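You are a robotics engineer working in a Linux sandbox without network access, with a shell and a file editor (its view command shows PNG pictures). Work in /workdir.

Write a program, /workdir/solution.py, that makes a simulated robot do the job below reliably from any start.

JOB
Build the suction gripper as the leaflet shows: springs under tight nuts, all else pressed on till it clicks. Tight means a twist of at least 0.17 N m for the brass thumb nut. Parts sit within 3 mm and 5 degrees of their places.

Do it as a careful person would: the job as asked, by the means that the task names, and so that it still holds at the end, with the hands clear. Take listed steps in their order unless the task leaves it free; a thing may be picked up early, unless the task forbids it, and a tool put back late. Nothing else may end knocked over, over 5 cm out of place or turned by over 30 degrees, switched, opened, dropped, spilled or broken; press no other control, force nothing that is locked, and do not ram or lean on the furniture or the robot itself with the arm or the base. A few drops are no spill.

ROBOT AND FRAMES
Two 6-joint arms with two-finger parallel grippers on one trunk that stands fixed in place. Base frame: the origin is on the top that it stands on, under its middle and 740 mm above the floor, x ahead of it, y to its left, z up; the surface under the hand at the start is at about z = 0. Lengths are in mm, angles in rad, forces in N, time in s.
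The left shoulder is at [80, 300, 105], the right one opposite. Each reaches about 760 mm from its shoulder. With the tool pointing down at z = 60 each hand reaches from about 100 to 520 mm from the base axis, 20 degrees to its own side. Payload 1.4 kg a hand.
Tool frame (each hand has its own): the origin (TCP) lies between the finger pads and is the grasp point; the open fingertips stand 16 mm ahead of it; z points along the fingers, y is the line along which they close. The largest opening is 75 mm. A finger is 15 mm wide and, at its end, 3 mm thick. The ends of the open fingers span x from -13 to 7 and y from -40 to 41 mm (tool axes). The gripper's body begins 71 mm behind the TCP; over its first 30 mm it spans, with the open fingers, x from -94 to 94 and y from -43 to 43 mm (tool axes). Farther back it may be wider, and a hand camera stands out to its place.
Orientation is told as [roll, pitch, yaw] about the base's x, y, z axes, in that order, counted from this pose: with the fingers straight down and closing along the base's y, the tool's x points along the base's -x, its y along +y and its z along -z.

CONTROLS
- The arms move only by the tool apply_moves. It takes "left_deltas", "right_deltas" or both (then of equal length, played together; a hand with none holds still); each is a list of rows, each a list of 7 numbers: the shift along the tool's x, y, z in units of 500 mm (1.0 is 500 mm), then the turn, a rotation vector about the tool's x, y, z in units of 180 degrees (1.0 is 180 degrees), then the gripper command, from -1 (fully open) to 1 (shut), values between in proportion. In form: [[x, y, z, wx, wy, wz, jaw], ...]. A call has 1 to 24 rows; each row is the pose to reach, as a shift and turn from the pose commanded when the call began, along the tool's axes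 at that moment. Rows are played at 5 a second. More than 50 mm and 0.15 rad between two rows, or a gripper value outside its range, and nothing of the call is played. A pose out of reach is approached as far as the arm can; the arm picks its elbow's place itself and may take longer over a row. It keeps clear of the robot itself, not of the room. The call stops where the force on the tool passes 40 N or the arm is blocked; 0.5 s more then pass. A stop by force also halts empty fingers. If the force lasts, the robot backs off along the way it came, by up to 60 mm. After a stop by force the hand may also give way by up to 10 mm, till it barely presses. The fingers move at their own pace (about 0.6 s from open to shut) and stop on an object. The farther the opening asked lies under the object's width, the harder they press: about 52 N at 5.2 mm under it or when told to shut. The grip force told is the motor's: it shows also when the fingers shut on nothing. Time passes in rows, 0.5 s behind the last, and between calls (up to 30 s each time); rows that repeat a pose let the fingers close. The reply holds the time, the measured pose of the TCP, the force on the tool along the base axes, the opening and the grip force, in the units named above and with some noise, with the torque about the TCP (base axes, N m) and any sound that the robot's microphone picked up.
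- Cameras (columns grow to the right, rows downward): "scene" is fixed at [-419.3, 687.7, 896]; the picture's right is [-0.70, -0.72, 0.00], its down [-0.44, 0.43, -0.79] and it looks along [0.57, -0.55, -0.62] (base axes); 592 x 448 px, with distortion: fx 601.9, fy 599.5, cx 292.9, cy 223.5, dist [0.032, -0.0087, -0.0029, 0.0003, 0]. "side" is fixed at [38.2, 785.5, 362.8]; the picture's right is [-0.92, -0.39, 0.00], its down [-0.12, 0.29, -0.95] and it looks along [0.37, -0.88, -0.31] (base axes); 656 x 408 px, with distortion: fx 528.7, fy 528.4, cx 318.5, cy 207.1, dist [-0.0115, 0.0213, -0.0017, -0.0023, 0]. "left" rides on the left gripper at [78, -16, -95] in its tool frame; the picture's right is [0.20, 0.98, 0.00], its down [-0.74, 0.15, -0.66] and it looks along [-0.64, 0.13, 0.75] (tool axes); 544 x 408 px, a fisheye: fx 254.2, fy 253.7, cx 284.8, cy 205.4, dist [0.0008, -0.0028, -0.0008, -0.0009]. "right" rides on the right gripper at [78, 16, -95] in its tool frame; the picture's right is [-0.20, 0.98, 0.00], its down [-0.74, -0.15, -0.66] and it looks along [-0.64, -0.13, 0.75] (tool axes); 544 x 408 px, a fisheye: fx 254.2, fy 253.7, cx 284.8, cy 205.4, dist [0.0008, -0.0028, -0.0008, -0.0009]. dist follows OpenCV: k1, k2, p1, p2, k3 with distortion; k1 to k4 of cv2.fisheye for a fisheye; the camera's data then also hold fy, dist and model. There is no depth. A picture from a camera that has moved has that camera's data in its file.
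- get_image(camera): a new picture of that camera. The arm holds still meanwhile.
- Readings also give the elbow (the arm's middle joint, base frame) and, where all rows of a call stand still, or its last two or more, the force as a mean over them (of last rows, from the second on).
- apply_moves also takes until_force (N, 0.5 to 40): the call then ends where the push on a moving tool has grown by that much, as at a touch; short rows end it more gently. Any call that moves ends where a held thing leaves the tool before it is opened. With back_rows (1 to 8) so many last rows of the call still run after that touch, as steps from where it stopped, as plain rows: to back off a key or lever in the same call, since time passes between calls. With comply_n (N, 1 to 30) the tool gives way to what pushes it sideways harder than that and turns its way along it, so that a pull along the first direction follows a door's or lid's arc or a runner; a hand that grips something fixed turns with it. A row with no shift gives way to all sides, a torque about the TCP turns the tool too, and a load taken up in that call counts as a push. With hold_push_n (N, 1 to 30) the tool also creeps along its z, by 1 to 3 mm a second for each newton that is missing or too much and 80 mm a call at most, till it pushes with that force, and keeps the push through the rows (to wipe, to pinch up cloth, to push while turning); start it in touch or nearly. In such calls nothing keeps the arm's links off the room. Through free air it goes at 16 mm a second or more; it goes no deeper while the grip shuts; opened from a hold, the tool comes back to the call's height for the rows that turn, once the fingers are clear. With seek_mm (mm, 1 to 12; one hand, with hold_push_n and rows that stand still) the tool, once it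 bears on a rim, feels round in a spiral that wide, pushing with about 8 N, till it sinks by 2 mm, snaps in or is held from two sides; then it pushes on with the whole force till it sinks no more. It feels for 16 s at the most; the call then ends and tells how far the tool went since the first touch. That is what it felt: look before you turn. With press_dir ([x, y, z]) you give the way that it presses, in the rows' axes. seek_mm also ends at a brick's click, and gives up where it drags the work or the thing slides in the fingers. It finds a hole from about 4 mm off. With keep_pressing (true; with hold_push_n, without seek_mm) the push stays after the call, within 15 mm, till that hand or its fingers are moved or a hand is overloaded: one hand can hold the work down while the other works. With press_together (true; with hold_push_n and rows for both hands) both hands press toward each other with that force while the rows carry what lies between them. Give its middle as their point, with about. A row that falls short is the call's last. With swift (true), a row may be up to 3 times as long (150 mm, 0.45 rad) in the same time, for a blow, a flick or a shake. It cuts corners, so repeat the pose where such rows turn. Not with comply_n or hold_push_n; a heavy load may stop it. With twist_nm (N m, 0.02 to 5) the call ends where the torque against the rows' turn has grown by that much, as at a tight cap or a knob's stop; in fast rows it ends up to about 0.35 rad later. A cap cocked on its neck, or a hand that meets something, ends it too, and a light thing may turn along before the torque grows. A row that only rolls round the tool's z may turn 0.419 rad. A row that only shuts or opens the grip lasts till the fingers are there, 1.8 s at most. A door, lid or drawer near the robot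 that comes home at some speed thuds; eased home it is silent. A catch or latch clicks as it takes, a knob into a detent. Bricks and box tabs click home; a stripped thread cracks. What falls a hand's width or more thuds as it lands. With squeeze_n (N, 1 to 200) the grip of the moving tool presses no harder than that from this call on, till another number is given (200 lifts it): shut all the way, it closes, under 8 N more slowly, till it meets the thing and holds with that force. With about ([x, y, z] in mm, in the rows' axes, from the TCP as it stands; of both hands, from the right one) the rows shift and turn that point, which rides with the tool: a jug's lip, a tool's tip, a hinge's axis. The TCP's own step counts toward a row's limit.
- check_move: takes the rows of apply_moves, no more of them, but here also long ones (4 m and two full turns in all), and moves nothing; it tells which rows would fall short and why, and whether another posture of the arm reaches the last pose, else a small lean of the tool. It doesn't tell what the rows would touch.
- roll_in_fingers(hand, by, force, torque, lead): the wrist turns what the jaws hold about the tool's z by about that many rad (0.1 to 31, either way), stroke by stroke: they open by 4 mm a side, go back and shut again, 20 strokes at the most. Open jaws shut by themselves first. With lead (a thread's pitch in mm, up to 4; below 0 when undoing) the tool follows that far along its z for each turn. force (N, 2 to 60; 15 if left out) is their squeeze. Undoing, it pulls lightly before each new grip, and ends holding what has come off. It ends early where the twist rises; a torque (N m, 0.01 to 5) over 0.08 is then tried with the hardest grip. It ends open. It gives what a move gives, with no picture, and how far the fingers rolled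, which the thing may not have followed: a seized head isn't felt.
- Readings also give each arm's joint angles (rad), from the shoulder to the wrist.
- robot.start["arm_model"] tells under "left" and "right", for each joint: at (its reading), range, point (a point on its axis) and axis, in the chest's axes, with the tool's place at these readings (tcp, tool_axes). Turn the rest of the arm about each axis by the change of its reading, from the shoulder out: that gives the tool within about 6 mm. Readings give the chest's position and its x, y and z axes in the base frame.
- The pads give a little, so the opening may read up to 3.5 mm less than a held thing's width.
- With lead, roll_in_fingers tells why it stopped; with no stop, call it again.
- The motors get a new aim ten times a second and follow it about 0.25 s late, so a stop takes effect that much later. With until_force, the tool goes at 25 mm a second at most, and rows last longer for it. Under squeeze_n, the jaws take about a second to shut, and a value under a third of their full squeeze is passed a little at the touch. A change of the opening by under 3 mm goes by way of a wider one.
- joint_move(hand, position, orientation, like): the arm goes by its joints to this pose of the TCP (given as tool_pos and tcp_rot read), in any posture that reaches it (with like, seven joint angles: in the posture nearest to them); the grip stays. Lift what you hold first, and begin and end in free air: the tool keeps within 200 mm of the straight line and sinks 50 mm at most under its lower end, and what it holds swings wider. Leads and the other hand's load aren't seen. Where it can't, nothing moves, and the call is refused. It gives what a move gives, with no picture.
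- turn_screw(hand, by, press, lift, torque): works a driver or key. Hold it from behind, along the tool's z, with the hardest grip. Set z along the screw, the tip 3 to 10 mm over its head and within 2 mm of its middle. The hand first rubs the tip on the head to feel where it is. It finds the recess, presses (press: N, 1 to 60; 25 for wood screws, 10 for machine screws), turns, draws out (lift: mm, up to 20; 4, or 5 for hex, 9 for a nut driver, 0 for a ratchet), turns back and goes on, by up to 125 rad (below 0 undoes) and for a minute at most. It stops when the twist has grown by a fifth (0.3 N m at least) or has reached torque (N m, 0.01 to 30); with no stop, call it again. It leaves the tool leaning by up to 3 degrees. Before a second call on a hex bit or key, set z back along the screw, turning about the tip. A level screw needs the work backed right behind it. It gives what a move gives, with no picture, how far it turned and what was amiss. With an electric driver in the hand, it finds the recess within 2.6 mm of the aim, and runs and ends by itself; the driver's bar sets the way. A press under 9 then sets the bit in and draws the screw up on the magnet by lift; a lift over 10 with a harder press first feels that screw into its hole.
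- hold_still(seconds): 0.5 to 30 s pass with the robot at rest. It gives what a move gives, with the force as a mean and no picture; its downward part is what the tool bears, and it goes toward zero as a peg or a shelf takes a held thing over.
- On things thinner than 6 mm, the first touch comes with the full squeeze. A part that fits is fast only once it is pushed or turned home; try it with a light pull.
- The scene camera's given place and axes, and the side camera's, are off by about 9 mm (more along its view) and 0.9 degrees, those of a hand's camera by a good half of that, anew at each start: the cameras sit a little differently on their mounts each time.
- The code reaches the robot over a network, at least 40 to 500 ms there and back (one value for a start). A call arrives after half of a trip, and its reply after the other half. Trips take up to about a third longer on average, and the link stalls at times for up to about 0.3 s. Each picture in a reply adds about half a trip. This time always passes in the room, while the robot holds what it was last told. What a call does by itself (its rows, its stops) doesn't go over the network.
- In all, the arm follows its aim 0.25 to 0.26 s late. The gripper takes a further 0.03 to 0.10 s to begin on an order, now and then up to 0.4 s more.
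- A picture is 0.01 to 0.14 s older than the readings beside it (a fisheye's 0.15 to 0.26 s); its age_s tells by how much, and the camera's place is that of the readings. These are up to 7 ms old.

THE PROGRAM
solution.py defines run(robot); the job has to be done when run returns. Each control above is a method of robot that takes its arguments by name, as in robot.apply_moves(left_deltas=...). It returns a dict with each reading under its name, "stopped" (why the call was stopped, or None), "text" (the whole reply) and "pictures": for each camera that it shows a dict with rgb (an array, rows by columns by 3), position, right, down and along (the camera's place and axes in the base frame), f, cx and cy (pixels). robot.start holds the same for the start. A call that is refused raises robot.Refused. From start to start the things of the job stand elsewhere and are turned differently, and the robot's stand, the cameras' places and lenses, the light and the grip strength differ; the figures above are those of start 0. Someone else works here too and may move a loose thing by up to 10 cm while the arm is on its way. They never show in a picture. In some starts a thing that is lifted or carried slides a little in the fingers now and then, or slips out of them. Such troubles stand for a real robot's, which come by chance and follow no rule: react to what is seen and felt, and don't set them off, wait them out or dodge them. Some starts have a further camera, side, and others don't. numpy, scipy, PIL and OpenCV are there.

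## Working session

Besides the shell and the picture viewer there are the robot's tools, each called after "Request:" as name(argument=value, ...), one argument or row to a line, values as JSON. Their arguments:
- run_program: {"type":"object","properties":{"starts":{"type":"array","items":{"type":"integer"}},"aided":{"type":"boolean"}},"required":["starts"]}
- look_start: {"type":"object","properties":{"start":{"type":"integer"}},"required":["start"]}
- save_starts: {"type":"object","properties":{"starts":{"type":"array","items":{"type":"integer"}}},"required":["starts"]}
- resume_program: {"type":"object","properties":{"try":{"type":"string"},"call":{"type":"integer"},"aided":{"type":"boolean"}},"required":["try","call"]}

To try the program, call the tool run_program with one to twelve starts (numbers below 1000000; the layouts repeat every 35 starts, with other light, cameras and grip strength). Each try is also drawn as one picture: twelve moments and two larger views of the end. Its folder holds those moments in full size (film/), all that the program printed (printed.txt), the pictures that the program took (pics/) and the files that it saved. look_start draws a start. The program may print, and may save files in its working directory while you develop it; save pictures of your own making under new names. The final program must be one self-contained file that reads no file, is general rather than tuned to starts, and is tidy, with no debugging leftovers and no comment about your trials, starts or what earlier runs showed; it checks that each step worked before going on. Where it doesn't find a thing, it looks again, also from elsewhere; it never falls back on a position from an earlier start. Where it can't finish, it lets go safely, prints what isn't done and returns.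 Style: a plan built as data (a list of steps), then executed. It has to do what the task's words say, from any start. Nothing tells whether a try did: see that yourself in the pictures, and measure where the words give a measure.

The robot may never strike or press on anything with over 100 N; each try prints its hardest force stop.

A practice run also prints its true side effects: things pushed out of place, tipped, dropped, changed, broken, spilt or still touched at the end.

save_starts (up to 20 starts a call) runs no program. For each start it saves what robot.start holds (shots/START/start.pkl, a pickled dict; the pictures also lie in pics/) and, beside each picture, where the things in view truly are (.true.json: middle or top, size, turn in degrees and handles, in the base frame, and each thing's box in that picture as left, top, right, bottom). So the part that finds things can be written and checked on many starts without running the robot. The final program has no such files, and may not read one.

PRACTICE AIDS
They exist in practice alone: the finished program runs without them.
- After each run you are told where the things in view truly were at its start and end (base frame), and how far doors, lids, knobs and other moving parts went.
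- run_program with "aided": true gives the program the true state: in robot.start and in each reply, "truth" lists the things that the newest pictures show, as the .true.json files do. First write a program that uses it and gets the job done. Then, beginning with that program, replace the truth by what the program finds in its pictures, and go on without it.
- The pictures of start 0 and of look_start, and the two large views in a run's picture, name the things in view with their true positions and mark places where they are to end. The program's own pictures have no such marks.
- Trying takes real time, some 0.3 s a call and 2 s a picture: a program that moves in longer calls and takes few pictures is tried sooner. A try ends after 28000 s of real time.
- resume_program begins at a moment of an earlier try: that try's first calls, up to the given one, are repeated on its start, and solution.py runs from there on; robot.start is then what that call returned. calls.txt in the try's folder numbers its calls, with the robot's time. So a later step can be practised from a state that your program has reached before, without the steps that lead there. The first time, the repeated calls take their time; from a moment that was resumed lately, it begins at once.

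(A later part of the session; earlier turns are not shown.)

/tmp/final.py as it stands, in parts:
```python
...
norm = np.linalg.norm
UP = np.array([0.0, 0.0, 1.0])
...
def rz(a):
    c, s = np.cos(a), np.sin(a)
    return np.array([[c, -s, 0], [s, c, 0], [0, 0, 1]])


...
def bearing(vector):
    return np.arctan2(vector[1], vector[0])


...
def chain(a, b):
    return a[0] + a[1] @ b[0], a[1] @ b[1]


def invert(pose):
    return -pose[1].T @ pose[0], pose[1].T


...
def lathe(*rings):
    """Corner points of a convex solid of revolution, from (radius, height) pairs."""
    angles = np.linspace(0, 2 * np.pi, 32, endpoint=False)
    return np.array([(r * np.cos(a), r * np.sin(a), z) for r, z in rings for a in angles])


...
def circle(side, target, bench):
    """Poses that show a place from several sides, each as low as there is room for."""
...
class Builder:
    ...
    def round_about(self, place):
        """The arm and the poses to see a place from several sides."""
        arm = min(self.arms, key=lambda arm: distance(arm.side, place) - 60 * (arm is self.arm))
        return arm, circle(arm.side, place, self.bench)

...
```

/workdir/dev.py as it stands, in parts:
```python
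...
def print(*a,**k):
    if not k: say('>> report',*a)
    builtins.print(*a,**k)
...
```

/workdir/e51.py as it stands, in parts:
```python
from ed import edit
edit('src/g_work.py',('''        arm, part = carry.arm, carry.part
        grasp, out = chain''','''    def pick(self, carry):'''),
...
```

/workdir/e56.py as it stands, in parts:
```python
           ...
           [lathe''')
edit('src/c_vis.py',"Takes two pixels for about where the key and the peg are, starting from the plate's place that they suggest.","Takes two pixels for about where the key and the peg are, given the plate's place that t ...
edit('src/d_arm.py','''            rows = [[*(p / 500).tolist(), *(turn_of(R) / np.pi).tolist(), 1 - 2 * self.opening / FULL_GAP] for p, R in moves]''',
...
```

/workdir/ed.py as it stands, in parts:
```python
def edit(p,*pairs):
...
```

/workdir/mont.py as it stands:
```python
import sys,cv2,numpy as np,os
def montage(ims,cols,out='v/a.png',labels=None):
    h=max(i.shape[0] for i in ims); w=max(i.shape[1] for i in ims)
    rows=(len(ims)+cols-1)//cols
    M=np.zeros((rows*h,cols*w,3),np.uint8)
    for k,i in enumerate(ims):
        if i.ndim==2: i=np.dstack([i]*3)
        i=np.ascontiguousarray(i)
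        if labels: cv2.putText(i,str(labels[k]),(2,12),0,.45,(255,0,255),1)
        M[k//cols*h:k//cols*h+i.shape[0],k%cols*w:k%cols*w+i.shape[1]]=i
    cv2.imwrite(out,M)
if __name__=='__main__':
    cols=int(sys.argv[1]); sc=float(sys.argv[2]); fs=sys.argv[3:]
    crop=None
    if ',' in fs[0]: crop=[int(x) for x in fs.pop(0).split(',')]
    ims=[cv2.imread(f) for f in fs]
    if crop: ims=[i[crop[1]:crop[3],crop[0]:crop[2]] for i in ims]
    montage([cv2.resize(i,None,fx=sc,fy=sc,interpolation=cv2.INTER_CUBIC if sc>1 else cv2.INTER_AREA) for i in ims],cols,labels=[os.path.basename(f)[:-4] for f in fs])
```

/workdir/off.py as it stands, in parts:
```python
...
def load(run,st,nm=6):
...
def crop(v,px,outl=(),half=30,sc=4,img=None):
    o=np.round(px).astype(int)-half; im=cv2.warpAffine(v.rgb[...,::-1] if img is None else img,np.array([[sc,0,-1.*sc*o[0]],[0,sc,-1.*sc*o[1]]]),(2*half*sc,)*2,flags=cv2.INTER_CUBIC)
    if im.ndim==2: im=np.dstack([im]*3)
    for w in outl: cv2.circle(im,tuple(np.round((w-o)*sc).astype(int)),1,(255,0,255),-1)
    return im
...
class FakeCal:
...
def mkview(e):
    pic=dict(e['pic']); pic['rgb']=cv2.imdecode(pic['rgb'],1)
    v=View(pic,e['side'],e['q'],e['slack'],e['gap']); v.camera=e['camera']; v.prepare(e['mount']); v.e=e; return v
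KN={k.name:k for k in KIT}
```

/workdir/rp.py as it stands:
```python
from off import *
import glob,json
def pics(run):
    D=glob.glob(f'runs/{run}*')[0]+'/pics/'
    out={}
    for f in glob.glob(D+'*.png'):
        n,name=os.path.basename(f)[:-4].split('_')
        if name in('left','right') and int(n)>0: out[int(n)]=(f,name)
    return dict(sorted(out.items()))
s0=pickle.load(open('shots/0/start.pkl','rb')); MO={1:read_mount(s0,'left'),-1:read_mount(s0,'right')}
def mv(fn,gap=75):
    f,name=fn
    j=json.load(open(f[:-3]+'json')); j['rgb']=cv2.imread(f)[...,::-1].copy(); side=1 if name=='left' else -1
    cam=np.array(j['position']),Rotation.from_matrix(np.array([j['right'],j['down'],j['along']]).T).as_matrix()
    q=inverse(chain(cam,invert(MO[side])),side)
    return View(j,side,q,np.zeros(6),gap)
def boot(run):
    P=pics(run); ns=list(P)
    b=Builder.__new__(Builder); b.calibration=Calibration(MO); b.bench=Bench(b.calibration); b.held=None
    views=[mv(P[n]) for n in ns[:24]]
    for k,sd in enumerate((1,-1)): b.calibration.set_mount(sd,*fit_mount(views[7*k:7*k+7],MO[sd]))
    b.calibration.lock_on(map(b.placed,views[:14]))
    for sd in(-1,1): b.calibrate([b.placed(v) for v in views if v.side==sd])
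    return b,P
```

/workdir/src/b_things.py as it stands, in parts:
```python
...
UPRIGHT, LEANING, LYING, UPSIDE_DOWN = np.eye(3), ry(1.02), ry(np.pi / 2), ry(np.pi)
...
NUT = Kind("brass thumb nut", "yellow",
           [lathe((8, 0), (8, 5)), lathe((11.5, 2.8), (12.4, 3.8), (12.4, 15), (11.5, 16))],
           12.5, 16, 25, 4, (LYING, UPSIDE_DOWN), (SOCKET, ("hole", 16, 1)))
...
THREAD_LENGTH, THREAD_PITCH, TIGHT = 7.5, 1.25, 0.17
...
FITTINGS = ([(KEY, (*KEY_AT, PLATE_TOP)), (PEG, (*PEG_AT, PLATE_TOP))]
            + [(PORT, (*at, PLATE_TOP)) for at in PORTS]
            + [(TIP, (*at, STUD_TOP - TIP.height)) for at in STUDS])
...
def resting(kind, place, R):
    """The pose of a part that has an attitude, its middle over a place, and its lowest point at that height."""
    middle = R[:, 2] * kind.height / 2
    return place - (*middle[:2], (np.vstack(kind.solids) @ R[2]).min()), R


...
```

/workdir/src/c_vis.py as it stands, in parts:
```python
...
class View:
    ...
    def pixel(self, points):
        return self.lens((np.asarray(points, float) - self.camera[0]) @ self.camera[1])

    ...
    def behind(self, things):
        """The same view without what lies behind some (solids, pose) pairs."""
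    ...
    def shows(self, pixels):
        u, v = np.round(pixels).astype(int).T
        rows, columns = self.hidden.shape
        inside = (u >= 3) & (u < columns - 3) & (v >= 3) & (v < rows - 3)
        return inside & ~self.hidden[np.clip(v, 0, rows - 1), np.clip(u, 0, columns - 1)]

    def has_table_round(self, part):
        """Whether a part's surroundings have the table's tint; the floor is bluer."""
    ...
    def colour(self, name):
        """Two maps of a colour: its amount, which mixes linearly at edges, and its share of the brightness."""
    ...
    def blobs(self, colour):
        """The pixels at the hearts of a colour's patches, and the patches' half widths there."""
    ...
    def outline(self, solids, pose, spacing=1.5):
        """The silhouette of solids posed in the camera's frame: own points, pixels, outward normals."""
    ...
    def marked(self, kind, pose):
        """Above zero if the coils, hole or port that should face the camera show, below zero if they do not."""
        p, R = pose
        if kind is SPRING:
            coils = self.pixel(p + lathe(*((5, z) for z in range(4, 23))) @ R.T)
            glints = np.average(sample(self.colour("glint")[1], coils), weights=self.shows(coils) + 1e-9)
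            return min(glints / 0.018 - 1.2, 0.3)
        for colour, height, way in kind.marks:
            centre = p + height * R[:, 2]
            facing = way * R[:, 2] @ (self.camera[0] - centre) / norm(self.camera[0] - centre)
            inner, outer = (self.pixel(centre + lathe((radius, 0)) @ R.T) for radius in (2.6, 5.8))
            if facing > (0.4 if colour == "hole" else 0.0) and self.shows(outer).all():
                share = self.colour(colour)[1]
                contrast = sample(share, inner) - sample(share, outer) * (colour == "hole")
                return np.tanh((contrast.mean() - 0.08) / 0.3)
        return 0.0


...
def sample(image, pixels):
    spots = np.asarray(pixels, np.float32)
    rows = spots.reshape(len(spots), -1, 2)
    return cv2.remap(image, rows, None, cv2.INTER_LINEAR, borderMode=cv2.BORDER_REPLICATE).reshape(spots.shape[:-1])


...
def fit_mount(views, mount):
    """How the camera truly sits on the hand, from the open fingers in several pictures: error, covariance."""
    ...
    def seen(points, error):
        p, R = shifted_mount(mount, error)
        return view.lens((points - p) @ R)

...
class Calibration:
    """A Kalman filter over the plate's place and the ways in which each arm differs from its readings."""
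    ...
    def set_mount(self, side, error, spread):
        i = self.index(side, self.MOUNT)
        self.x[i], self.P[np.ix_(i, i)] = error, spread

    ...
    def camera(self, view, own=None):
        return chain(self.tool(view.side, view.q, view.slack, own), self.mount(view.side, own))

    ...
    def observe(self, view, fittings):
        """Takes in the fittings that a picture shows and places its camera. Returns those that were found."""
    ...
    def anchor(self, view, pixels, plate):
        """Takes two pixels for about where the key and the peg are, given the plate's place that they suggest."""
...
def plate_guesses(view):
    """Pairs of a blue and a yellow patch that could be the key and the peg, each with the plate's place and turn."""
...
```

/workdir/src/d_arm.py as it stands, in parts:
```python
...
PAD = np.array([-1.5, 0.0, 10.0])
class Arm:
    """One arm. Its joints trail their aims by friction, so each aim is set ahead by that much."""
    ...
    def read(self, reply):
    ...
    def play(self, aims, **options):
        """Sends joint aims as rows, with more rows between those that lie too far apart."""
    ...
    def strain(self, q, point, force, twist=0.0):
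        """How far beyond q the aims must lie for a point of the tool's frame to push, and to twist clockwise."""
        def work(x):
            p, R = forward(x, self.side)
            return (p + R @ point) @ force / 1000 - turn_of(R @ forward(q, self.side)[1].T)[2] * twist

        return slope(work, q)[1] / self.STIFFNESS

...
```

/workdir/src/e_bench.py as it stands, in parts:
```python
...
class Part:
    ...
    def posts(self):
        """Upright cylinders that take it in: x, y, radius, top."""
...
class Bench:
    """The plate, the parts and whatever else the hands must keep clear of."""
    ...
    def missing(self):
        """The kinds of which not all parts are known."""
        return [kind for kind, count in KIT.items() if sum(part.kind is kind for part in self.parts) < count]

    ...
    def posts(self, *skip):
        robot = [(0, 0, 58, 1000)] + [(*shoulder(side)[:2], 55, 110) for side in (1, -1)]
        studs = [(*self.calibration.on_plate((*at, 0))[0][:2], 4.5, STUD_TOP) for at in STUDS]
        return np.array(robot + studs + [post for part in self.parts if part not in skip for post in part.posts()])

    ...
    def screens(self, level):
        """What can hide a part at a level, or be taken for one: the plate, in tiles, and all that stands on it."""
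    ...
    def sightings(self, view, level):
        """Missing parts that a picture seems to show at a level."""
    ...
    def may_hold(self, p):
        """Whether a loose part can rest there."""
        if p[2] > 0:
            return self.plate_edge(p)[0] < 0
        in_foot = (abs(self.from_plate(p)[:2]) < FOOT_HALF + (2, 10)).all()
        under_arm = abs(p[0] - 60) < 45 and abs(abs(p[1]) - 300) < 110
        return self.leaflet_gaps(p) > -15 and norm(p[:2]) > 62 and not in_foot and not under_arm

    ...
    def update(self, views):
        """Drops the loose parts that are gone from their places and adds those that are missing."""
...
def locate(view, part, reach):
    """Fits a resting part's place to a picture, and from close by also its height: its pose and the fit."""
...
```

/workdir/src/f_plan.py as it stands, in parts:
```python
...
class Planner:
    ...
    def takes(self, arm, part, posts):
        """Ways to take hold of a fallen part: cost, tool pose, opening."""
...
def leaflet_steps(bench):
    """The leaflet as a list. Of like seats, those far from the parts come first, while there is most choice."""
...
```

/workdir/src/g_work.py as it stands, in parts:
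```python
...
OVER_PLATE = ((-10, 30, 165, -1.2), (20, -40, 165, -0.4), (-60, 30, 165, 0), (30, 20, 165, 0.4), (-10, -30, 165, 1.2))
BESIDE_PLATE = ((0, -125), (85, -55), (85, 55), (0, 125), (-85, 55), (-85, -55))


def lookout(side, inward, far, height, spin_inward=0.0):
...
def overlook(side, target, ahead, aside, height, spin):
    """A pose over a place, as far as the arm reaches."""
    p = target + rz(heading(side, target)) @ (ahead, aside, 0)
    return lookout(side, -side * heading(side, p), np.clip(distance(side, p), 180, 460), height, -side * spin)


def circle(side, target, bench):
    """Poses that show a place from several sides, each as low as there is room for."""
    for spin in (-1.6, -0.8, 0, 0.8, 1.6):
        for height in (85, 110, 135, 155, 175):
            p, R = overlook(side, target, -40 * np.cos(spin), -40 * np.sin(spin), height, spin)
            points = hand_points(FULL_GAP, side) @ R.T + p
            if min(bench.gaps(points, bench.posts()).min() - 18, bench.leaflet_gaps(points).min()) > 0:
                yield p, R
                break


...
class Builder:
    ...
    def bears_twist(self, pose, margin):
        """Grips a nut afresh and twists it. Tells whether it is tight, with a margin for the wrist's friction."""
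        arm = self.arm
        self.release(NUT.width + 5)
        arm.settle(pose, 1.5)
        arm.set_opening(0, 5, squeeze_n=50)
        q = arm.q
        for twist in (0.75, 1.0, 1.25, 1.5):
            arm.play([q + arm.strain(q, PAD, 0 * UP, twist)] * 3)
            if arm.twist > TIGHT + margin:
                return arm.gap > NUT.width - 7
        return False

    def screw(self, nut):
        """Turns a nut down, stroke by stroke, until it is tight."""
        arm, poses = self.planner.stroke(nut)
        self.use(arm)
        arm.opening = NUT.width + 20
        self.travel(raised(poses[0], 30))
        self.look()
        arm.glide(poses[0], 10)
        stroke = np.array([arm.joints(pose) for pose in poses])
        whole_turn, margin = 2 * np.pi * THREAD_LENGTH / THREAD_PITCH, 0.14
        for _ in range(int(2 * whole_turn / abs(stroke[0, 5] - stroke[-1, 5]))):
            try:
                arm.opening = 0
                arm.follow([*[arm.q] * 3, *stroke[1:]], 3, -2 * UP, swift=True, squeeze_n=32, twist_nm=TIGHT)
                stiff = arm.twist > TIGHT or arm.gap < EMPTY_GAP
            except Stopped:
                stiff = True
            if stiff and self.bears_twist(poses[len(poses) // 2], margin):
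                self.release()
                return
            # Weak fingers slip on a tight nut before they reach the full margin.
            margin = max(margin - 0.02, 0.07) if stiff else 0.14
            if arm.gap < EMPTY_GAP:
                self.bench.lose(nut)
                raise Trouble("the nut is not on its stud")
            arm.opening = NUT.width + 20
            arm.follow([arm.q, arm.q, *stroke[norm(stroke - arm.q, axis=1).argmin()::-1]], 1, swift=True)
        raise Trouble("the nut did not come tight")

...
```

```bash
cd /workdir && sed -n 686,722p runs/036_start7/out.txt | grep "^look" | cut -c1-60 | tr '\n' ';'; cat > t38.py <<'E'
from off import *
E=pickle.load(open('runs/036_start7/views.pkl','rb'))
ims=[]
for R in (UPRIGHT,UPSIDE_DOWN):
  for n in range(114,123):
    e=E[n]; v=mkview(e)
    p=Part(NUT,resting(NUT,np.array([341,-407,0.]),R))
    if n==122: p=Part(NUT,chain(chain(v.camera,invert(v.mount)),e['grip']))
    far=norm(p.middle-v.camera[0])
    pose,fit=locate(v,p,2+6*254/far)
    print(n,round(far),round(fit.support,2),round(fit.visible,2),round(v.marked(NUT,pose),2),end=' | ')
    im=crop(v,v.pixel(Part(NUT,pose).middle),v.outline(NUT.solids,chain(invert(v.camera),pose),3)[1],half=int(20*254/far),sc=8)
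    ims.append(cv2.resize(im,(176,176),interpolation=cv2.INTER_AREA))
  print()
for n in range(0,113):
    e=E[n]
    if 'camera' not in e: continue
    for k,pose,s in e['parts']:
        if k==NUT.name and not s and pose[1][2,2]>.9 and norm(pose[0]-e['camera'][0])<200 and len(ims)<27:
            v=mkview(e); p=Part(NUT,pose); far=norm(p.middle-v.camera[0])
            if v.shows(v.pixel(p.middle)): ims.append(cv2.resize(crop(v,v.pixel(p.middle),half=int(20*254/far),sc=8),(176,176),interpolation=cv2.INTER_AREA))
montage(ims,9)
E
timeout 200 python3 t38.py;  grep -n "report\|found brass\|grip brass\|>> screw\|DONE brass" runs/036_start4/out.txt | cut -c1-150 | tail -12
```

```text
look 114 pictures 0 [-0.  0.  0.];look 115 pictures 0 [-0.  0.  0.];look 116 pictures 0 [-0.  0.  0.];look 117 pictures 0 [-0.  0.  0.];look 118 pictures 0 [-0.  0.  0.];look 119 approach 0 [-0.  0.  0.];look 120 approach 0 [-0.  0.  0.];look 121 pick 0 [-0.  0.  0.];look 122 check_grip 5 [-0.54  1.03  0.56];114 168 0.98 1.0 0.99 | 115 187 1.0 1.0 0.41 | 116 217 0.97 1.0 0.49 | 117 244 1.0 0.36 0.0 | 118 256 1.0 1.0 0.16 | 119 174 1.0 1.0 0.53 | 120 144 0.99 1.0 0.47 | 121 128 1.0 0.55 0.26 | 122 129 1.0 0.54 0.21 | 
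114 168 0.94 1.0 0.99 | 115 187 1.0 1.0 0.46 | 116 217 0.95 1.0 0.86 | 117 244 1.0 0.32 0.0 | 118 256 1.0 1.0 0.91 | 119 174 1.0 1.0 0.34 | 120 144 0.98 1.0 0.78 | 121 128 1.0 0.59 0.51 | 122 129 1.0 0.54 0.21 | 
1269:>> screw 1716s cpu 76
1289:>> report Trying again, as the nut is not on its stud.
1488:found brass thumb nut [402. 155.   8.] axis [0. 0. 1.] True true-est [-0.01 -0.92 -0.  ] tilt 0 yaw 79.0
1505:grip brass thumb nut [ 3.18 -0.01 20.03] tilt 0.2 true-est [ 0.02 -0.39  1.02] tilt 0 yaw 48.0
1517:>> screw 2156s cpu 87
1573:DONE brass thumb nut at (45, 85) on the plate {'thud': 6, 'snap': 5}
2119:>> report Giving up, as no brass thumb nut was found.
2120:>> report Not done: the brass thumb nut at (-45, 85) on the plate.
2121:>> report Not done: the suction cup at (-45, 85) on the plate.
2122:>> report Not done: the suction cup at (45, 85) on the plate.
2123:>> report Not done: the suction cup at (-45, -85) on the plate.
2124:>> report Not done: the suction cup at (45, -85) on the plate.
```

View /workdir/v/a.png

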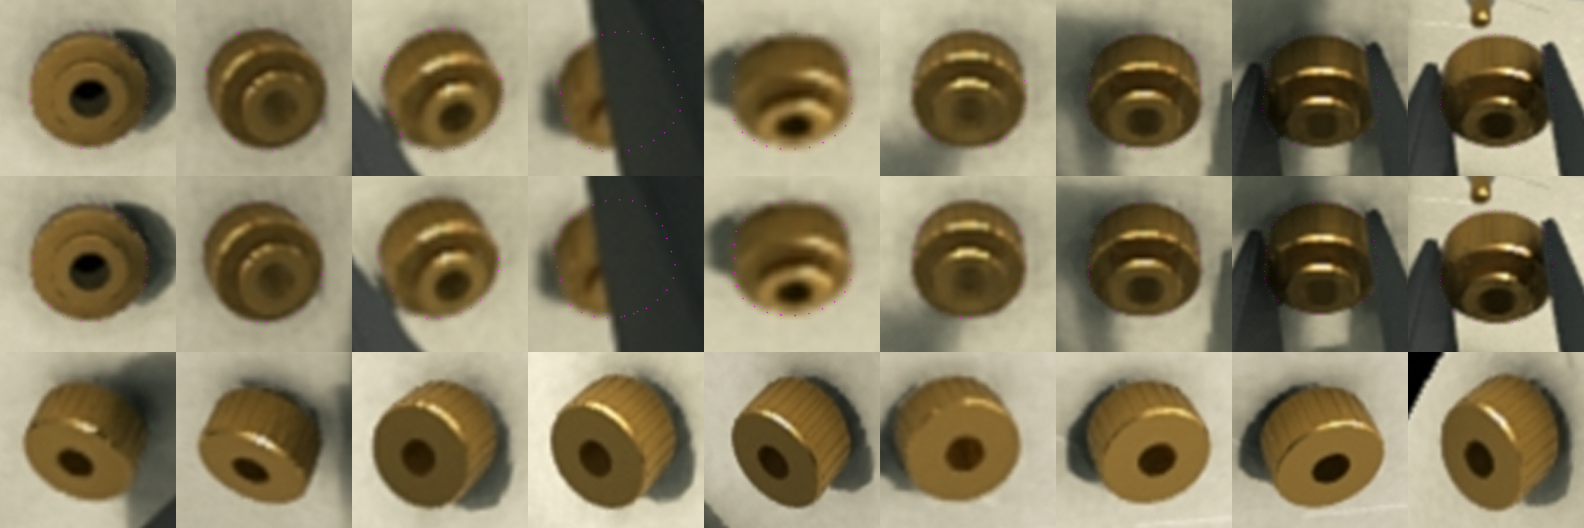

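```bash
cd /workdir && cat > t39.py <<'E'
from off import *
import glob,re
out=[]
for d in sorted(glob.glob('runs/0[23]*')):
    if not os.path.exists(d+'/out.txt') or not os.path.exists(d+'/views.pkl'): continue
    L=open(d+'/out.txt').read().split('\n'); E=None; last=0; seen=[]
    for l in L:
        if l.startswith('look '): last=int(l.split()[1])
        if l.startswith('found brass') and 'tilt' in l:
            x=[float(a) for a in re.findall(r'-?\d+\.?\d*(?:e-?\d+)?',l)]
            if len(x)!=11: continue
            mid,ax,err,tilt=np.array(x[:3]),np.array(x[3:6]),np.array(x[6:9]),x[9]
            if norm(err)>8 or any(norm(mid-s)<6 for s in seen) or 20<tilt<160: continue
            seen.append(mid)
            if E is None: E=pickle.load(open(d+'/views.pkl','rb'))
            for n in range(max(last-9,0),last+1):
                e=E[n]
                if 'camera' not in e or norm(mid-e['camera'][0])>330: continue
                if not any(t['name']==NUT.name and norm(np.array(t['centre'])-mid)<15 and abs(t['tilt']-tilt)<10 for t in e['truth'] or []): continue
                v=mkview(e); p=Part(NUT,resting(NUT,np.r_[mid[:2],50.*(mid[2]>50)],UPRIGHT)); far=norm(p.middle-v.camera[0])
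                if not v.shows(v.pixel(p.middle)): continue
                pose,fit=locate(v,p,2+6*254/far)
                if fit.visible<.9 or fit.support<.6: continue
                facing=(v.camera[0]-p.middle)[2]/far
                f=[np.std(sample(v.colour('hole')[1],v.pixel(pose[0]+lathe(*((r,16) for r in rs))))) for rs in ((6.5,8,9.5),(7,8.5),(8,))]
                g=sample(v.colour('glint')[1],v.pixel(pose[0]+lathe((7,16),(8.5,16)))).max()
                out.append([tilt>90,far,facing,*f,g])
out=np.array(out); np.save('nuts.npy',out)
for lo,hi in((0,190),(190,240),(240,330)):
    for u in(0,1):
        o=out[(out[:,0]==u)&(out[:,1]>lo)&(out[:,1]<=hi)]
        if len(o): print(lo,hi,u,len(o),*(np.percentile(o[:,k],(0,10,50,90,100)).round(3)*100 for k in(3,4,5,6)))
E
timeout 560 python3 t39.py
```

```text
0 190 0 39 [ 0.5  0.7  2.4  6.5 12.7] [ 0.4  0.7  1.9  6.3 12.7] [ 0.4  0.7  1.8  6.4 12.8] [ 0.3  1.   1.8  4.  12.4]
0 190 1 7 [ 9.1  9.4 10.3 14.7 15.4] [ 7.7  8.7  9.9 13.  14.4] [ 6.4  7.   9.3 12.1 15.5] [10.7 10.8 17.4 31.2 36.6]
190 240 0 201 [ 0.5  0.7  1.4  6.4 15.2] [ 0.3  0.6  1.3  5.6 14.8] [ 0.3  0.5  1.2  5.8 15. ] [ 1.1  1.8  3.1  5.1 11.8]
190 240 1 43 [ 8.   8.6 12.4 17.1 25.4] [ 6.9  7.6 13.4 18.5 26.2] [ 5.2  5.9 13.9 19.7 28.7] [ 4.4 10.1 12.6 20.7 27.4]
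240 330 0 59 [ 0.6  1.   2.5  5.7 10.8] [0.3 0.6 1.6 4.7 9.9] [ 0.2  0.5  0.9  4.6 10.2] [ 1.6  3.   6.4 14.3 20.5]
240 330 1 15 [ 8.8 11.3 16.6 18.6 19. ] [ 8.9 10.5 16.  18.1 18.5] [ 8.9  9.9 15.  18.3 19.4] [ 7.3 10.1 14.1 18.4 22.6]
```

```bash
cd /workdir && sed -n 1236,1292p runs/036_start4/out.txt | cut -c1-170
```

```text
   follow15 r 1881.1 p [ 290.9 -333.3   97.1] lag [ -9 -22  17 -21  23  24] F [1.3 0.5 0.1] M [0.03, 0.02, 0.05] gap 44.5 0.1  
SETTLE 1.8 bears_twist
   follow3 r 1882.3 p [ 290.8 -333.8   97. ] lag [ -8  -1  16 -21  19  16] F [0.3 0.  0.6] M [0.01, 0.03, 0.06] gap 44.5 0.1  
SETTLE 1.3 bears_twist
   set_op5 r 1884.5 p [ 290.3 -335.1   96.7] lag [ -7   1  13 -19  11  12] F [0.4 1.4 3.3] M [0.03, 0.08, 0.09] gap 23.9 48.8  
   bears_3 r 1885.7 p [ 291.2 -335.    97.1] lag [-9  0  1 -2  9 51] F [-0.8 -1.   0.3] M [0.17, 0.0, 0.37] gap 23.9 48.7  
bears True
   releas1 r 1886.4 p [ 291.2 -335.1   97.2] lag [-2  0  0  0  1  0] F [ 0.4 -0.5 -1. ] M [0.23, 0.04, 0.06] gap 23.9 48.5  
   set_op2 r 1887.6 p [ 291.5 -335.1   97.3] lag [-3 -1  1  0  1 -1] F [ 0.2  0.4 -0.1] M [-0.04, 0.04, 0.03] gap 38.9 0.1  
   follow6 r 1889.4 p [ 291.8 -335.2  143. ] lag [  0  13 -18  20   1   2] F [-1.8 -0.2 -1.2] M [-0.01, -0.02, 0.01] gap 38.9 0.0  
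DONE brass thumb nut at (-45, -85) on the plate {'thud': 6, 'snap': 5}
found brass thumb nut [ 247. -154.    8.] axis [0. 0. 1.] True true-est [ 0.02 -0.61 -0.  ] tilt 0 yaw 14.0
found brass thumb nut [402. 155.   8.] axis [0. 0. 1.] True true-est [ 0.   -0.96 -0.  ] tilt 0 yaw 79.0
>> fetch brass thumb nut at (45, 85) on the plate 1701s cpu 74
carry right brass thumb nut [ 247.12 -153.98    0.  ] cost 1.4 lean 0.40 45 [ 384.19 -165.04   76.  ] True
>> pick 1702s cpu 75
   follow17 r 1894.5 p [ 240.2 -153.5   77.5] lag [  6  10  17 -18  14  15] F [0.  0.5 1.1] M [-0.01, 0.05, 0.02] gap 44.6 0.1  
look 241 approach 3 [-0.9   0.22 -0.44]
   follow4 r 1896.1 p [ 239.7 -153.7   37. ] lag [  1   8  16 -23   0  10] F [0.4 0.6 1.7] M [-0.05, 0.06, 0.02] gap 44.6 0.0  
SETTLE 0.9 approach
look 242 approach 1 [-0.96 -0.56  0.75]
   follow5 r 1897.8 p [ 241.6 -152.1   21.6] lag [ -3   8  20 -24 -20 -18] F [0.1 0.9 1.1] M [-0.01, -0.01, -0.05] gap 44.6 0.2  
SETTLE 1.3 approach
   set_op5 r 1900.2 p [ 241.1 -151.5   20.4] lag [ -2   9  14 -15 -14 -10] F [ 0.3 -0.2  3.5] M [-0.05, -0.02, 0.02] gap 23.9 31.4  
look 243 pick 2 [ 0.84  1.29 -1.31]
   follow6 r 1902.2 p [ 241.1 -150.5   47.2] lag [  2 -19 -25  23  -1   0] F [-1.8  1.  -2.1] M [0.05, 0.02, -0.05] gap 23.9 32.1  
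>> put_on brass thumb nut at (45, 85) on the plate 1712s cpu 75
>> INJECT 9 18
   before regain r 1905.8 p [ 379.  -170.   143.7] lag [ 368 -343  653 -198  296  850] F [-1.3 -0.6 -1.4] M [0.0, -0.01, -0.03] gap 0.2 18.0  
   regain r 1906.5 p [ 379.  -170.   143.8] lag [-1  1  0  0 -1 -1] F [ 0.5 -0.6  0.1] M [-0.05, -0.01, 0.02] gap 0.2 18.0  
   releas1 r 1907.3 p [ 379.  -170.   143.8] lag [0 0 0 0 0 0] F [ 0.1 -0.1 -0.5] M [0.03, -0.01, 0.01] gap 0.2 17.7  
   set_op2 r 1908.5 p [ 379.1 -169.8  144. ] lag [0 0 0 0 0 0] F [-0.8  0.3  0. ] M [-0.04, -0.01, 0.0] gap 15.1 0.1  
   follow3 r 1909.7 p [ 380.1 -169.2  144.6] lag [  0   0 -18  22   0   0] F [-0.7 -0.1 -0.5] M [-0.04, -0.02, 0.02] gap 15.1 0.0  
>> screw 1716s cpu 76
   follow22 r 1914.9 p [ 386.1 -170.6  123.2] lag [  7  19   6 -14  16 -15] F [-0.1 -0.4  0.4] M [0.03, 0.03, -0.04] gap 45.0 0.1  
look 244 screw 3 [ 0.9  -0.24 -0.07]
   follow5 r 1916.7 p [ 388.3 -169.6   97.7] lag [  8 -29  17 -19   4  -3] F [ 1.9 -0.1  0.2] M [-0.04, 0.01, 0.0] gap 45.0 0.1  
   before regain r 1920.0 p [ 381.2 -160.3   94.1] lag [ -1  40 -31 160  23 780] F [0.4 2.1 0.1] M [0.23, -0.51, -0.31] gap 7.2 32.3 stopped in row 14 (right hand): the t
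   regain r 1920.9 p [ 381.5 -160.9   94.2] lag [ 3 -2  2  7 11 61] F [ 1.3 -3.4  2.2] M [0.4, 0.02, 0.25] gap 7.7 34.4  
   releas1 r 1921.7 p [ 381.4 -161.    93.9] lag [  1   2  -2   0   0 -11] F [-1.6 -1.4  0.1] M [0.14, -0.2, -0.02] gap 7.6 34.6  
   set_op2 r 1923.0 p [ 381.2 -161.2   93.7] lag [  1   2  -2   0   0 -10] F [-0.1 -0.3  0.6] M [0.01, -0.01, -0.03] gap 45.4 0.0  
   follow11 r 1925.8 p [ 380.5 -168.4   96.8] lag [  9 -25   9 -13 -20 -23] F [2.8 1.5 0.5] M [0.01, 0.04, 0.0] gap 45.4 0.0  
SETTLE 1.8 bears_twist
   follow3 r 1927.0 p [ 381.4 -167.6   95.1] lag [  8  18 -14  17 -19 -19] F [-1.  -0.6 -0.4] M [-0.02, -0.04, 0.0] gap 45.4 0.1  
SETTLE 2.0 bears_twist
   follow3 r 1928.2 p [ 380.4 -168.    95.4] lag [  8 -33   0  16 -18 -14] F [ 1.8  1.5 -0.4] M [-0.03, -0.02, -0.04] gap 45.4 0.1  
SETTLE 1.5 bears_twist
   set_op5 r 1930.8 p [ 380.1 -166.8   99.4] lag [  7 -22   1  14 -14 -14] F [ 3.2  0.2 -0.4] M [-0.14, 0.14, -0.16] gap 7.4 52.7  
   bears_3 r 1931.9 p [ 378.7 -167.    98.4] lag [-4  0 -3  4  5 45] F [ 0.6 -0.3  0.9] M [-0.08, -0.11, 0.28] gap 7.4 52.3  
   bears_3 r 1933.1 p [ 379.4 -166.6   98.8] lag [-6  0 -2  3  4 40] F [-0.6  0.4 -0.3] M [-0.04, -0.12, 0.25] gap 7.4 51.9  
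   bears_3 r 1934.3 p [ 378.9 -166.8   98.4] lag [-9  0 -3  3  6 49] F [0.2 0.3 0.4] M [-0.12, -0.08, 0.25] gap 7.4 52.0  
   bears_3 r 1935.5 p [ 379.  -166.7   98.5] lag [-11   0  -3   3   6  49] F [ 0.1  1.2 -0.1] M [-0.17, -0.23, 0.32] gap 7.4 51.3  
bears False
>> report Trying again, as the nut is not on its stud.
>> recover 1732s cpu 76
   releas1 r 1936.3 p [ 379.  -166.8   98.5] lag [0 0 0 0 1 1] F [-0.3  0.5 -0.1] M [-0.05, -0.09, 0.08] gap 7.4 52.3  
   set_op2 r 1937.4 p [ 378.8 -166.9   98.4] lag [-1  1 -1  0  2  3] F [ 0.2 -0.6  0.3] M [-0.02, -0.02, 0.0] gap 22.1 0.1  
```

```bash
cd /workdir && cat > t40.py <<'E'
from off import *
E=pickle.load(open('runs/036_start4/views.pkl','rb'))
ims=[];P=np.array([22,-158,0.])
for n in range(245,340):
    e=E[n]
    if 'camera' not in e: continue
    p=Part(NUT,resting(NUT,P,UPRIGHT)); far=norm(p.middle-e['camera'][0])
    if far>480: continue
    v=mkview(e)
    px=v.pixel(p.middle)
    if not(0<px[0]<544 and 0<px[1]<408): continue
    pose,fit=locate(v,p,2+12*254/far)
    print(n,v.side,round(far),px,v.shows(px),round(fit.support,2),round(fit.visible,2),v.has_table_round(p))
    im=v.rgb[...,::-1].copy(); cv2.circle(im,tuple(px.astype(int)),22,(255,0,255),1); ims.append(im)
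print(len(ims))
if ims: montage(ims[:3],3)
# coverage of the tours
E
timeout 200 python3 t40.py
```

```text
245 -1 373 [  1.03 123.71] False 0.0 0.0 False
249 -1 468 [521.28 194.18] True 1.0 1.0 True
250 -1 405 [  6.59 121.29] False 0.0 0.21 False
258 -1 269 [368.06  11.96] True 0.18 0.65 True
264 1 368 [61.6  42.89] False 1.0 0.41 True
265 1 435 [121.49 194.57] True 1.0 1.0 True
269 1 396 [113.7 219.9] True 1.0 0.68 True
270 1 322 [62.8  79.19] True 1.0 1.0 True
278 -1 420 [535.23 110.58] False 0.0 0.0 False
284 -1 300 [409.77 110.98] True 0.68 1.0 True
291 1 405 [343.31 236.39] False 1.0 0.5 True
293 -1 438 [ 26.36 114.15] False 1.0 0.61 True
303 -1 446 [  5.08 124.93] False 0.0 0.0 False
308 -1 351 [ 27.49 108.03] False 1.0 0.58 True
311 -1 372 [523.69  30.13] False 0.0 0.0 False
312 -1 436 [504.54 197.8 ] True 1.0 1.0 True
313 -1 290 [92.47 53.63] True 1.0 1.0 True
316 -1 302 [514.48  88.08] False 1.0 0.22 True
317 -1 383 [463.89 205.97] True 1.0 1.0 True
318 -1 306 [47.72 73.29] True 1.0 0.64 True
321 -1 339 [520.42  38.16] False 0.0 0.0 False
322 -1 415 [485.91 183.02] True 0.24 1.0 True
327 -1 469 [482.66 204.66] True 1.0 1.0 True
328 -1 372 [  1.02 124.8 ] False 0.0 0.0 False
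332 -1 467 [521.8  195.39] True 1.0 1.0 True
336 -1 268 [366.9   12.97] True 0.24 0.63 True
26
```

```bash
cd /workdir && cat > t41.py <<'E'
from off import *
E=pickle.load(open('runs/036_start4/views.pkl','rb'))
ims=[];P=np.array([22,-158,0.])
for g in ([258],[265],[270],[284],[313],[317],list(range(279,286)),list(range(266,271)),list(range(310,315))):
    V=[mkview(E[n]) for n in g]; e=E[g[0]]
    b=Bench(FakeCal(e['plate'])); b.parts=[Part(KN[k],p,s) for k,p,s in e['parts']]; b.upset[NUT]=UP
    old=list(b.parts)
    if len(g)==1:
        v=V[0]; p=Part(NUT,resting(NUT,P,UPRIGHT)); px=v.pixel(p.middle); far=norm(p.middle-v.camera[0])
        bl=[(a,w/(254/far)/25) for a,w in zip(*v.blobs('yellow')) if norm(a-px)<20]
        print(g,bl,[(s.middle,s.pose[1][2,2]) for s in b.sightings(v.behind(b.screens(0.)),0.) if norm(s.middle-P)<50][:3])
        im=v.rgb[...,::-1].copy(); cv2.circle(im,tuple(px.astype(int)),22,(255,0,255),1); ims.append(im)
    b.update(V); print(g,[k.name for k in b.missing()],[(p.middle,p.sure) for p in b.parts if p not in old])
montage(ims,3)
E
timeout 200 python3 t41.py; sed -n 1292,1490p runs/036_start4/out.txt | grep -c look_from
```

```text
[258] [(array([354.,  10.]), np.float64(0.10338220298321728)), (array([370.,  11.]), np.float64(0.1197097109815517))] []
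[258] ['brass thumb nut'] []
[265] [(array([122., 193.]), np.float64(0.4530394516716729))] [(array([  21.52, -148.87,   12.4 ]), np.float64(6.123233995736766e-17)), (array([  21.52, -148.87,   12.4 ]), np.float64(6.123233995736766e-17))]
[265] [] [(array([  22.93, -146.34,   12.4 ]), np.False_)]
[270] [(array([65., 79.]), np.float64(0.4917620396873695))] [(array([  26.06, -158.02,    8.  ]), np.float64(1.0)), (array([  27.87, -156.84,   12.4 ]), np.float64(6.123233995736766e-17)), (array([  27.87, -156.84,   12.4 ]), np.float64(6.123233995736766e-17))]
[270] [] [(array([  23.56, -159.65,    8.  ]), np.False_)]
[284] [(array([410., 108.]), np.float64(0.4401052439562196))] [(array([  24.4 , -158.75,    8.  ]), np.float64(1.0)), (array([  23.59, -158.29,   12.4 ]), np.float64(6.123233995736766e-17)), (array([  23.59, -158.29,   12.4 ]), np.float64(6.123233995736766e-17))]
[284] [] [(array([  24.38, -158.77,    8.  ]), np.False_)]
[313] [(array([94., 54.]), np.float64(0.5021434116670893))] [(array([  24.59, -158.32,    8.  ]), np.float64(1.0)), (array([  25.95, -157.74,   12.4 ]), np.float64(6.123233995736766e-17)), (array([  25.95, -157.74,   12.4 ]), np.float64(6.123233995736766e-17))]
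[313] [] [(array([  22.44, -159.24,    8.  ]), np.False_)]
[317] [(array([463., 204.]), np.float64(0.4435448048341039))] [(array([  25.45, -161.23,    8.  ]), np.float64(1.0)), (array([  30.65, -164.19,   12.4 ]), np.float64(6.123233995736766e-17)), (array([  30.65, -164.19,   12.4 ]), np.float64(6.123233995736766e-17))]
[317] [] [(array([  22.06, -159.35,    8.  ]), np.False_)]
[279, 280, 281, 282, 283, 284, 285] [] [(array([  24.38, -158.77,    8.  ]), np.False_)]
[266, 267, 268, 269, 270] [] [(array([  23.54, -159.65,    8.  ]), np.False_)]
[310, 311, 312, 313, 314] [] [(array([  22.44, -159.24,    8.  ]), np.False_)]
20
```

View /workdir/v/a.png

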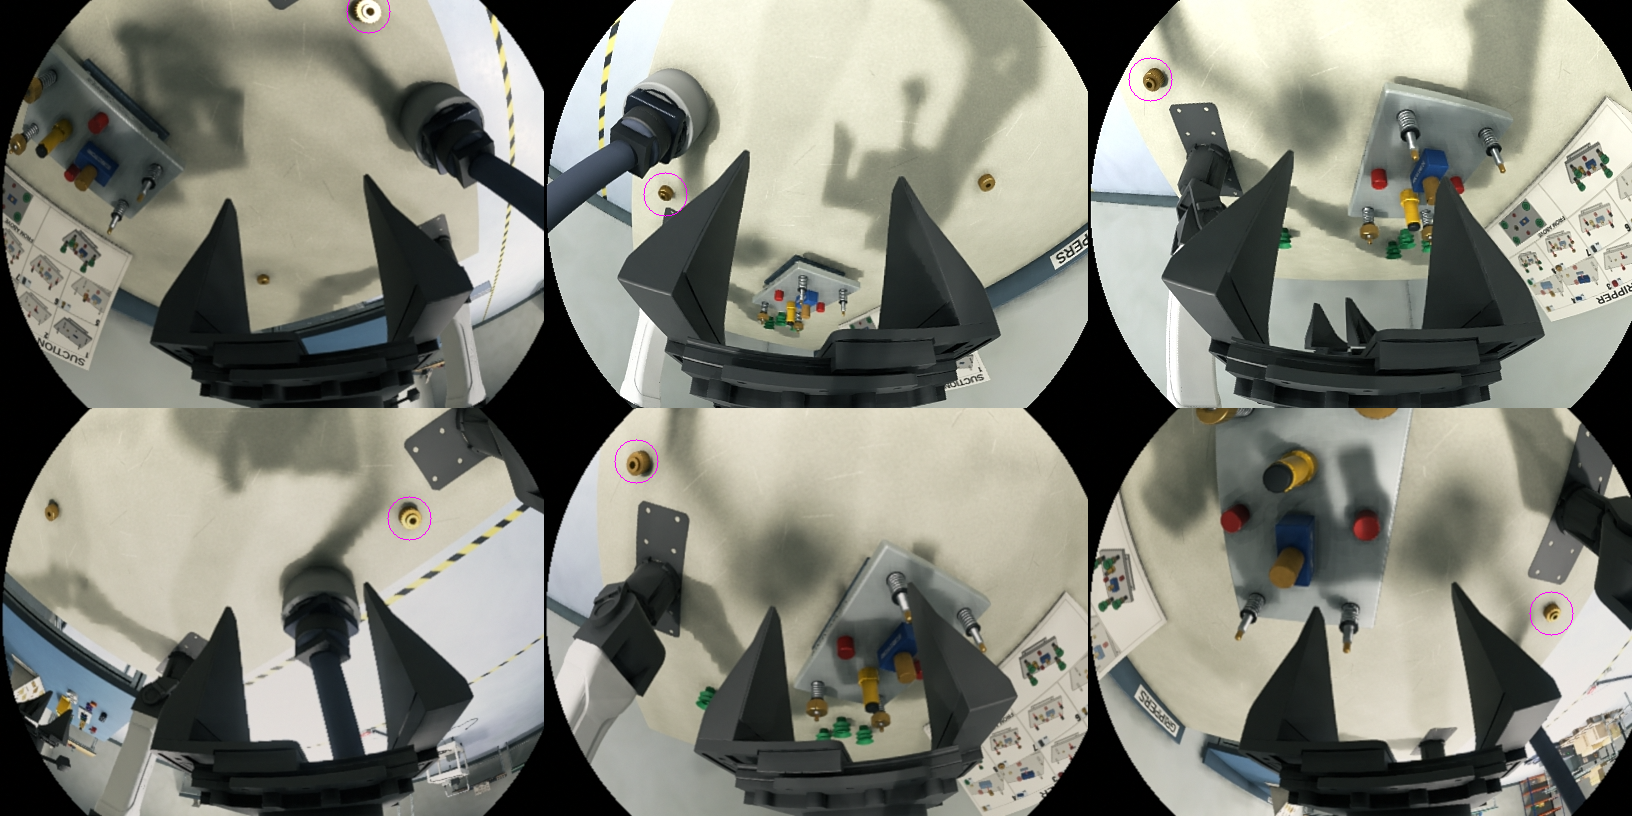

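```bash
cd /workdir && cat > t42.py <<'E'
from rp import *
b,P=boot('036_start4'); bench=b.bench
class A:
    def __init__(s,side): s.side=side; s.calibration=b.calibration; s.slack=0.; s.name=side
    joints=Arm.joints
b.arms=[A(1),A(-1)]; b.arm=None
pl=Planner(bench,b.arms); st=[s for s in leaflet_steps(bench) if s.kind is NUT][0]
ys=list(range(-480,1,30))
print('    ',*['%4d'%y for y in ys])
for x in range(-10,171,30):
    row=[]
    for y in ys:
        p=np.array([x,y,0.])
        if not bench.may_hold(p): row.append('   .'); continue
        part=Part(NUT,resting(NUT,p,UPSIDE_DOWN)); bench.parts=[part]
        n=len(list(b.round_about(p)[1]))
        ok=any(True for a in b.arms for _ in pl.takes(a,part,bench.posts(part)))
        row.append('  %d%s'%(n,'+' if ok else '-'))
    print('%4d'%x,*row)
E
timeout 500 python3 t42.py
```

```text
Traceback (most recent call last):
  File "/workdir/t42.py", line 2, in <module>
    b,P=boot('036_start4'); bench=b.bench
        ~~~~^^^^^^^^^^^^^^
  File "/workdir/rp.py", line 23, in boot
    for sd in(-1,1): b.calibrate([b.placed(v) for v in views if v.side==sd])
                     ~~~~~~~~~~~^^^^^^^^^^^^^^^^^^^^^^^^^^^^^^^^^^^^^^^^^^^^
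  File "<string>", line 1568, in calibrate
off.Trouble: the plate could not be made out in a hand camera's pictures
```

```bash
cd /workdir && ls runs/036_start4/pics/*.png | xargs -n1 basename | sort -n | head -32 | tr '\n' ' '; grep "^look" runs/036_start4/out.txt | head -24 | awk '{printf "%s:%s ",$2,$4}'; echo; sed -i 's/036_start4/035_start192/' t42.py; timeout 500 python3 t42.py
```

```text
000_left.png 000_right.png 000_scene.png 000_side.png 003_left.png 006_left.png 008_left.png 011_left.png 013_left.png 016_left.png 018_left.png 023_right.png 026_right.png 029_right.png 031_right.png 034_right.png 036_right.png 039_right.png 044_left.png 049_right.png 054_left.png 059_right.png 062_right.png 064_right.png 066_right.png 069_right.png 071_right.png 078_left.png 081_left.png 083_left.png 085_left.png 088_left.png 19:7 7:0 20:6 11:6 8:3 21:7 18:6 13:0 12:1 9:0 10:3 22:7 27:6 26:5 25:5 2:4 1:1 24:4 0:0 3:0 4:0 6:0 23:5 5:0 
     -480 -450 -420 -390 -360 -330 -300 -270 -240 -210 -180 -150 -120  -90  -60  -30    0
 -10   5+   5+   5+   5-   5-   5-   5-   5-   4+   3+   2+   0+   0+   0+    .    .    .
  20   5+   5+   5+    .    .    .    .    .    .    .   0+   0+   0+   0+   0-    .    .
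  50   5+   5+   5+    .    .    .    .    .    .    .   0+   0+   0+   0+   0-    .    .
  80   5+   5+   5+    .    .    .    .    .    .    .   2+   2+   0+   0+   0+   0+   0+
 110   5+   5+   5+   5+   5-   5-   5-   5-   4+   4+   5+   5+   4+   1+   0+   0+   0+
 140   5+   5+   5+   5+   5+   5-   5-   5-   5+   5+   5+   4+   4+   4+   3+   3+   1+
 170   5+   5+   5+   5+   5+   5+   5+   5+   5+   5+   5+   5+   4+   4+   4+   3+   3+
```

```bash
cd /workdir && python3 - <<'E'
from ed import edit
edit('src/g_work.py',('def circle(','            points = hand_points'),'''def circle(side, target, bench):
    """Poses that show a place from several sides, each as near and as low as there is room for."""
    inward = rz(bearing(BENCH_MIDDLE - target))[:, 0]
    for spin in (-1.6, -0.8, 0, 0.8, 1.6):
        for back, height in product((0, 50, 100), (85, 110, 135, 155, 175)):
            p, R = overlook(side, target + back * inward, -40 * np.cos(spin), -40 * np.sin(spin), height, spin)
''')
edit('src/g_work.py','BESIDE_PLATE = ((0, -125), (85, -55), (85, 55), (0, 125), (-85, 55), (-85, -55))\n','BESIDE_PLATE = ((0, -125), (85, -55), (85, 55), (0, 125), (-85, 55), (-85, -55))\nBENCH_MIDDLE = (300, 0, 0)\n')
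edit('src/g_work.py',('        q = arm.q\n        for twist in','    def screw'),'''        if arm.gap < NUT.width - 7:
            return False
        q = arm.q
        for twist in (0.75, 1.0, 1.25, 1.5):
            arm.play([q + arm.strain(q, PAD, 0 * UP, twist)] * 3)
            if arm.twist > TIGHT + margin:
                return True
        return False

''')
edit('src/c_vis.py','''                return np.tanh((contrast.mean() - 0.08) / 0.3)
        return 0.0
''','''                score = np.tanh((contrast.mean() - 0.08) / 0.3)
                return (score + way * self.plainness((centre, R))) / 2 if kind is NUT else score
        return 0.0

    def plainness(self, face):
        """1 if the end of a nut is evenly lit, like its flat top; -1 if it shows a step, like its collar."""
        ring = self.pixel(face[0] + lathe((6.5, 0), (8, 0), (9.5, 0)) @ face[1].T)
        unevenness = np.std(sample(self.colour("hole")[1], ring))
        return np.clip((0.07 - unevenness) / 0.04, -1, 1) * self.shows(ring).all()
''')
E
timeout 500 python3 t42.py
cat > t43.py <<'E'
from rp import *
P=pics('036_start4'); ns=list(P)
b=Builder.__new__(Builder); b.calibration=cal=Calibration(MO); b.bench=Bench(b.calibration); b.held=None
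views=[mv(P[n]) for n in ns[:17]]
for k,sd in enumerate((1,-1)): b.calibration.set_mount(sd,*fit_mount(views[7*k:7*k+7],MO[sd]))
ims=[]
for n,v in enumerate(map(b.placed,views)):
    r=[]
    for px,pl in plate_guesses(v):
        g=deepcopy(cal); g.anchor(v,px,pl); r.append((np.round(pl,1),len(g.observe(copy(v),FITTINGS))))
    print(n,r)
    if n in(7,8,9,11,15,16): ims.append(v.rgb[...,::-1])
montage(ims,3)
E
timeout 100 python3 t43.py
```

```text
     -480 -450 -420 -390 -360 -330 -300 -270 -240 -210 -180 -150 -120  -90  -60  -30    0
 -10   5+   5+   5+   5-   5-   5-   5-   5-   5+   3+   2+   0+   0+   0+    .    .    .
  20   5+   5+   5+    .    .    .    .    .    .    .   4+   3+   1+   0+   0-    .    .
  50   5+   5+   5+    .    .    .    .    .    .    .   4+   4+   4+   3+   3-    .    .
  80   5+   5+   5+    .    .    .    .    .    .    .   4+   4+   4+   4+   3+   3+   3+
 110   5+   5+   5+   5+   5-   5-   5-   5-   5+   5+   5+   5+   4+   5+   5+   5+   4+
 140   5+   5+   5+   5+   5+   5-   5-   5-   5+   5+   5+   5+   5+   5+   5+   5+   5+
 170   5+   5+   5+   5+   5+   5+   5+   5+   5+   5+   5+   5+   5+   5+   5+   5+   5+
0 []
1 [(array([ 432.6, -145.1,   -2.6]), 1), (array([ 438.5, -137.2,   -2.4]), 1)]
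2 [(array([ 326.7, -231.1,   -0.1]), 4), (array([ 420. , -172.7,   -2.7]), 0), (array([ 426.4, -164. ,   -2.4]), 1)]
3 [(array([ 215. , -101.1,   -2.6]), 0)]
4 []
5 []
6 []
7 []
8 [(array([ 337. , -261. ,    0.1]), 0), (array([ 356.6, -246.1,    1.2]), 0), (array([ 439.6, -251. ,   -1.4]), 0), (array([ 457.5, -214.5,   -2.4]), 0)]
9 [(array([ 451.1, -197.8,   -2.3]), 0)]
10 [(array([ 281.1, -288.8,    2.3]), 1), (array([ 284.8, -275.8,    1.9]), 1), (array([ 282.2, -254.1,    1.1]), 1), (array([ 250.8, -220.7,   -2.7]), 0), (array([ 279.3, -245.9,    0.9]), 1), (array([ 248.6, -210.1,   -2.6]), 0), (array([ 276. , -233.1,    0.7]), 0), (array([ 245. , -196.4,   -2.5]), 0), (array([ 334. , -257.8,   -1.2]), 1), (array([ 359. , -273.5,    0.1]), 1), (array([ 335.5, -250. ,   -1. ]), 1), (array([ 358.2, -261.3,    0.1]), 1)]
11 [(array([ 303.5, -247.1,   -1.1]), 0), (array([ 326.2, -259.8,    0.1]), 1), (array([ 346. , -246.8,    1.1]), 1), (array([ 395.7, -263.6,   -1.7]), 0)]
12 []
13 []
14 []
15 [(array([ 320.9, -249.3,   -1.1]), 0), (array([ 343.9, -262.4,    0.1]), 1), (array([ 334. , -215.9,   -2.8]), 0), (array([ 364.1, -248.5,    1.1]), 0), (array([ 429. , -254. ,   -1.3]), 0), (array([ 446.5, -225. ,   -2.9]), 0), (array([ 438.2, -241.5,   -1.1]), 0), (array([ 449.4, -209.4,   -2.7]), 0)]
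16 []
```

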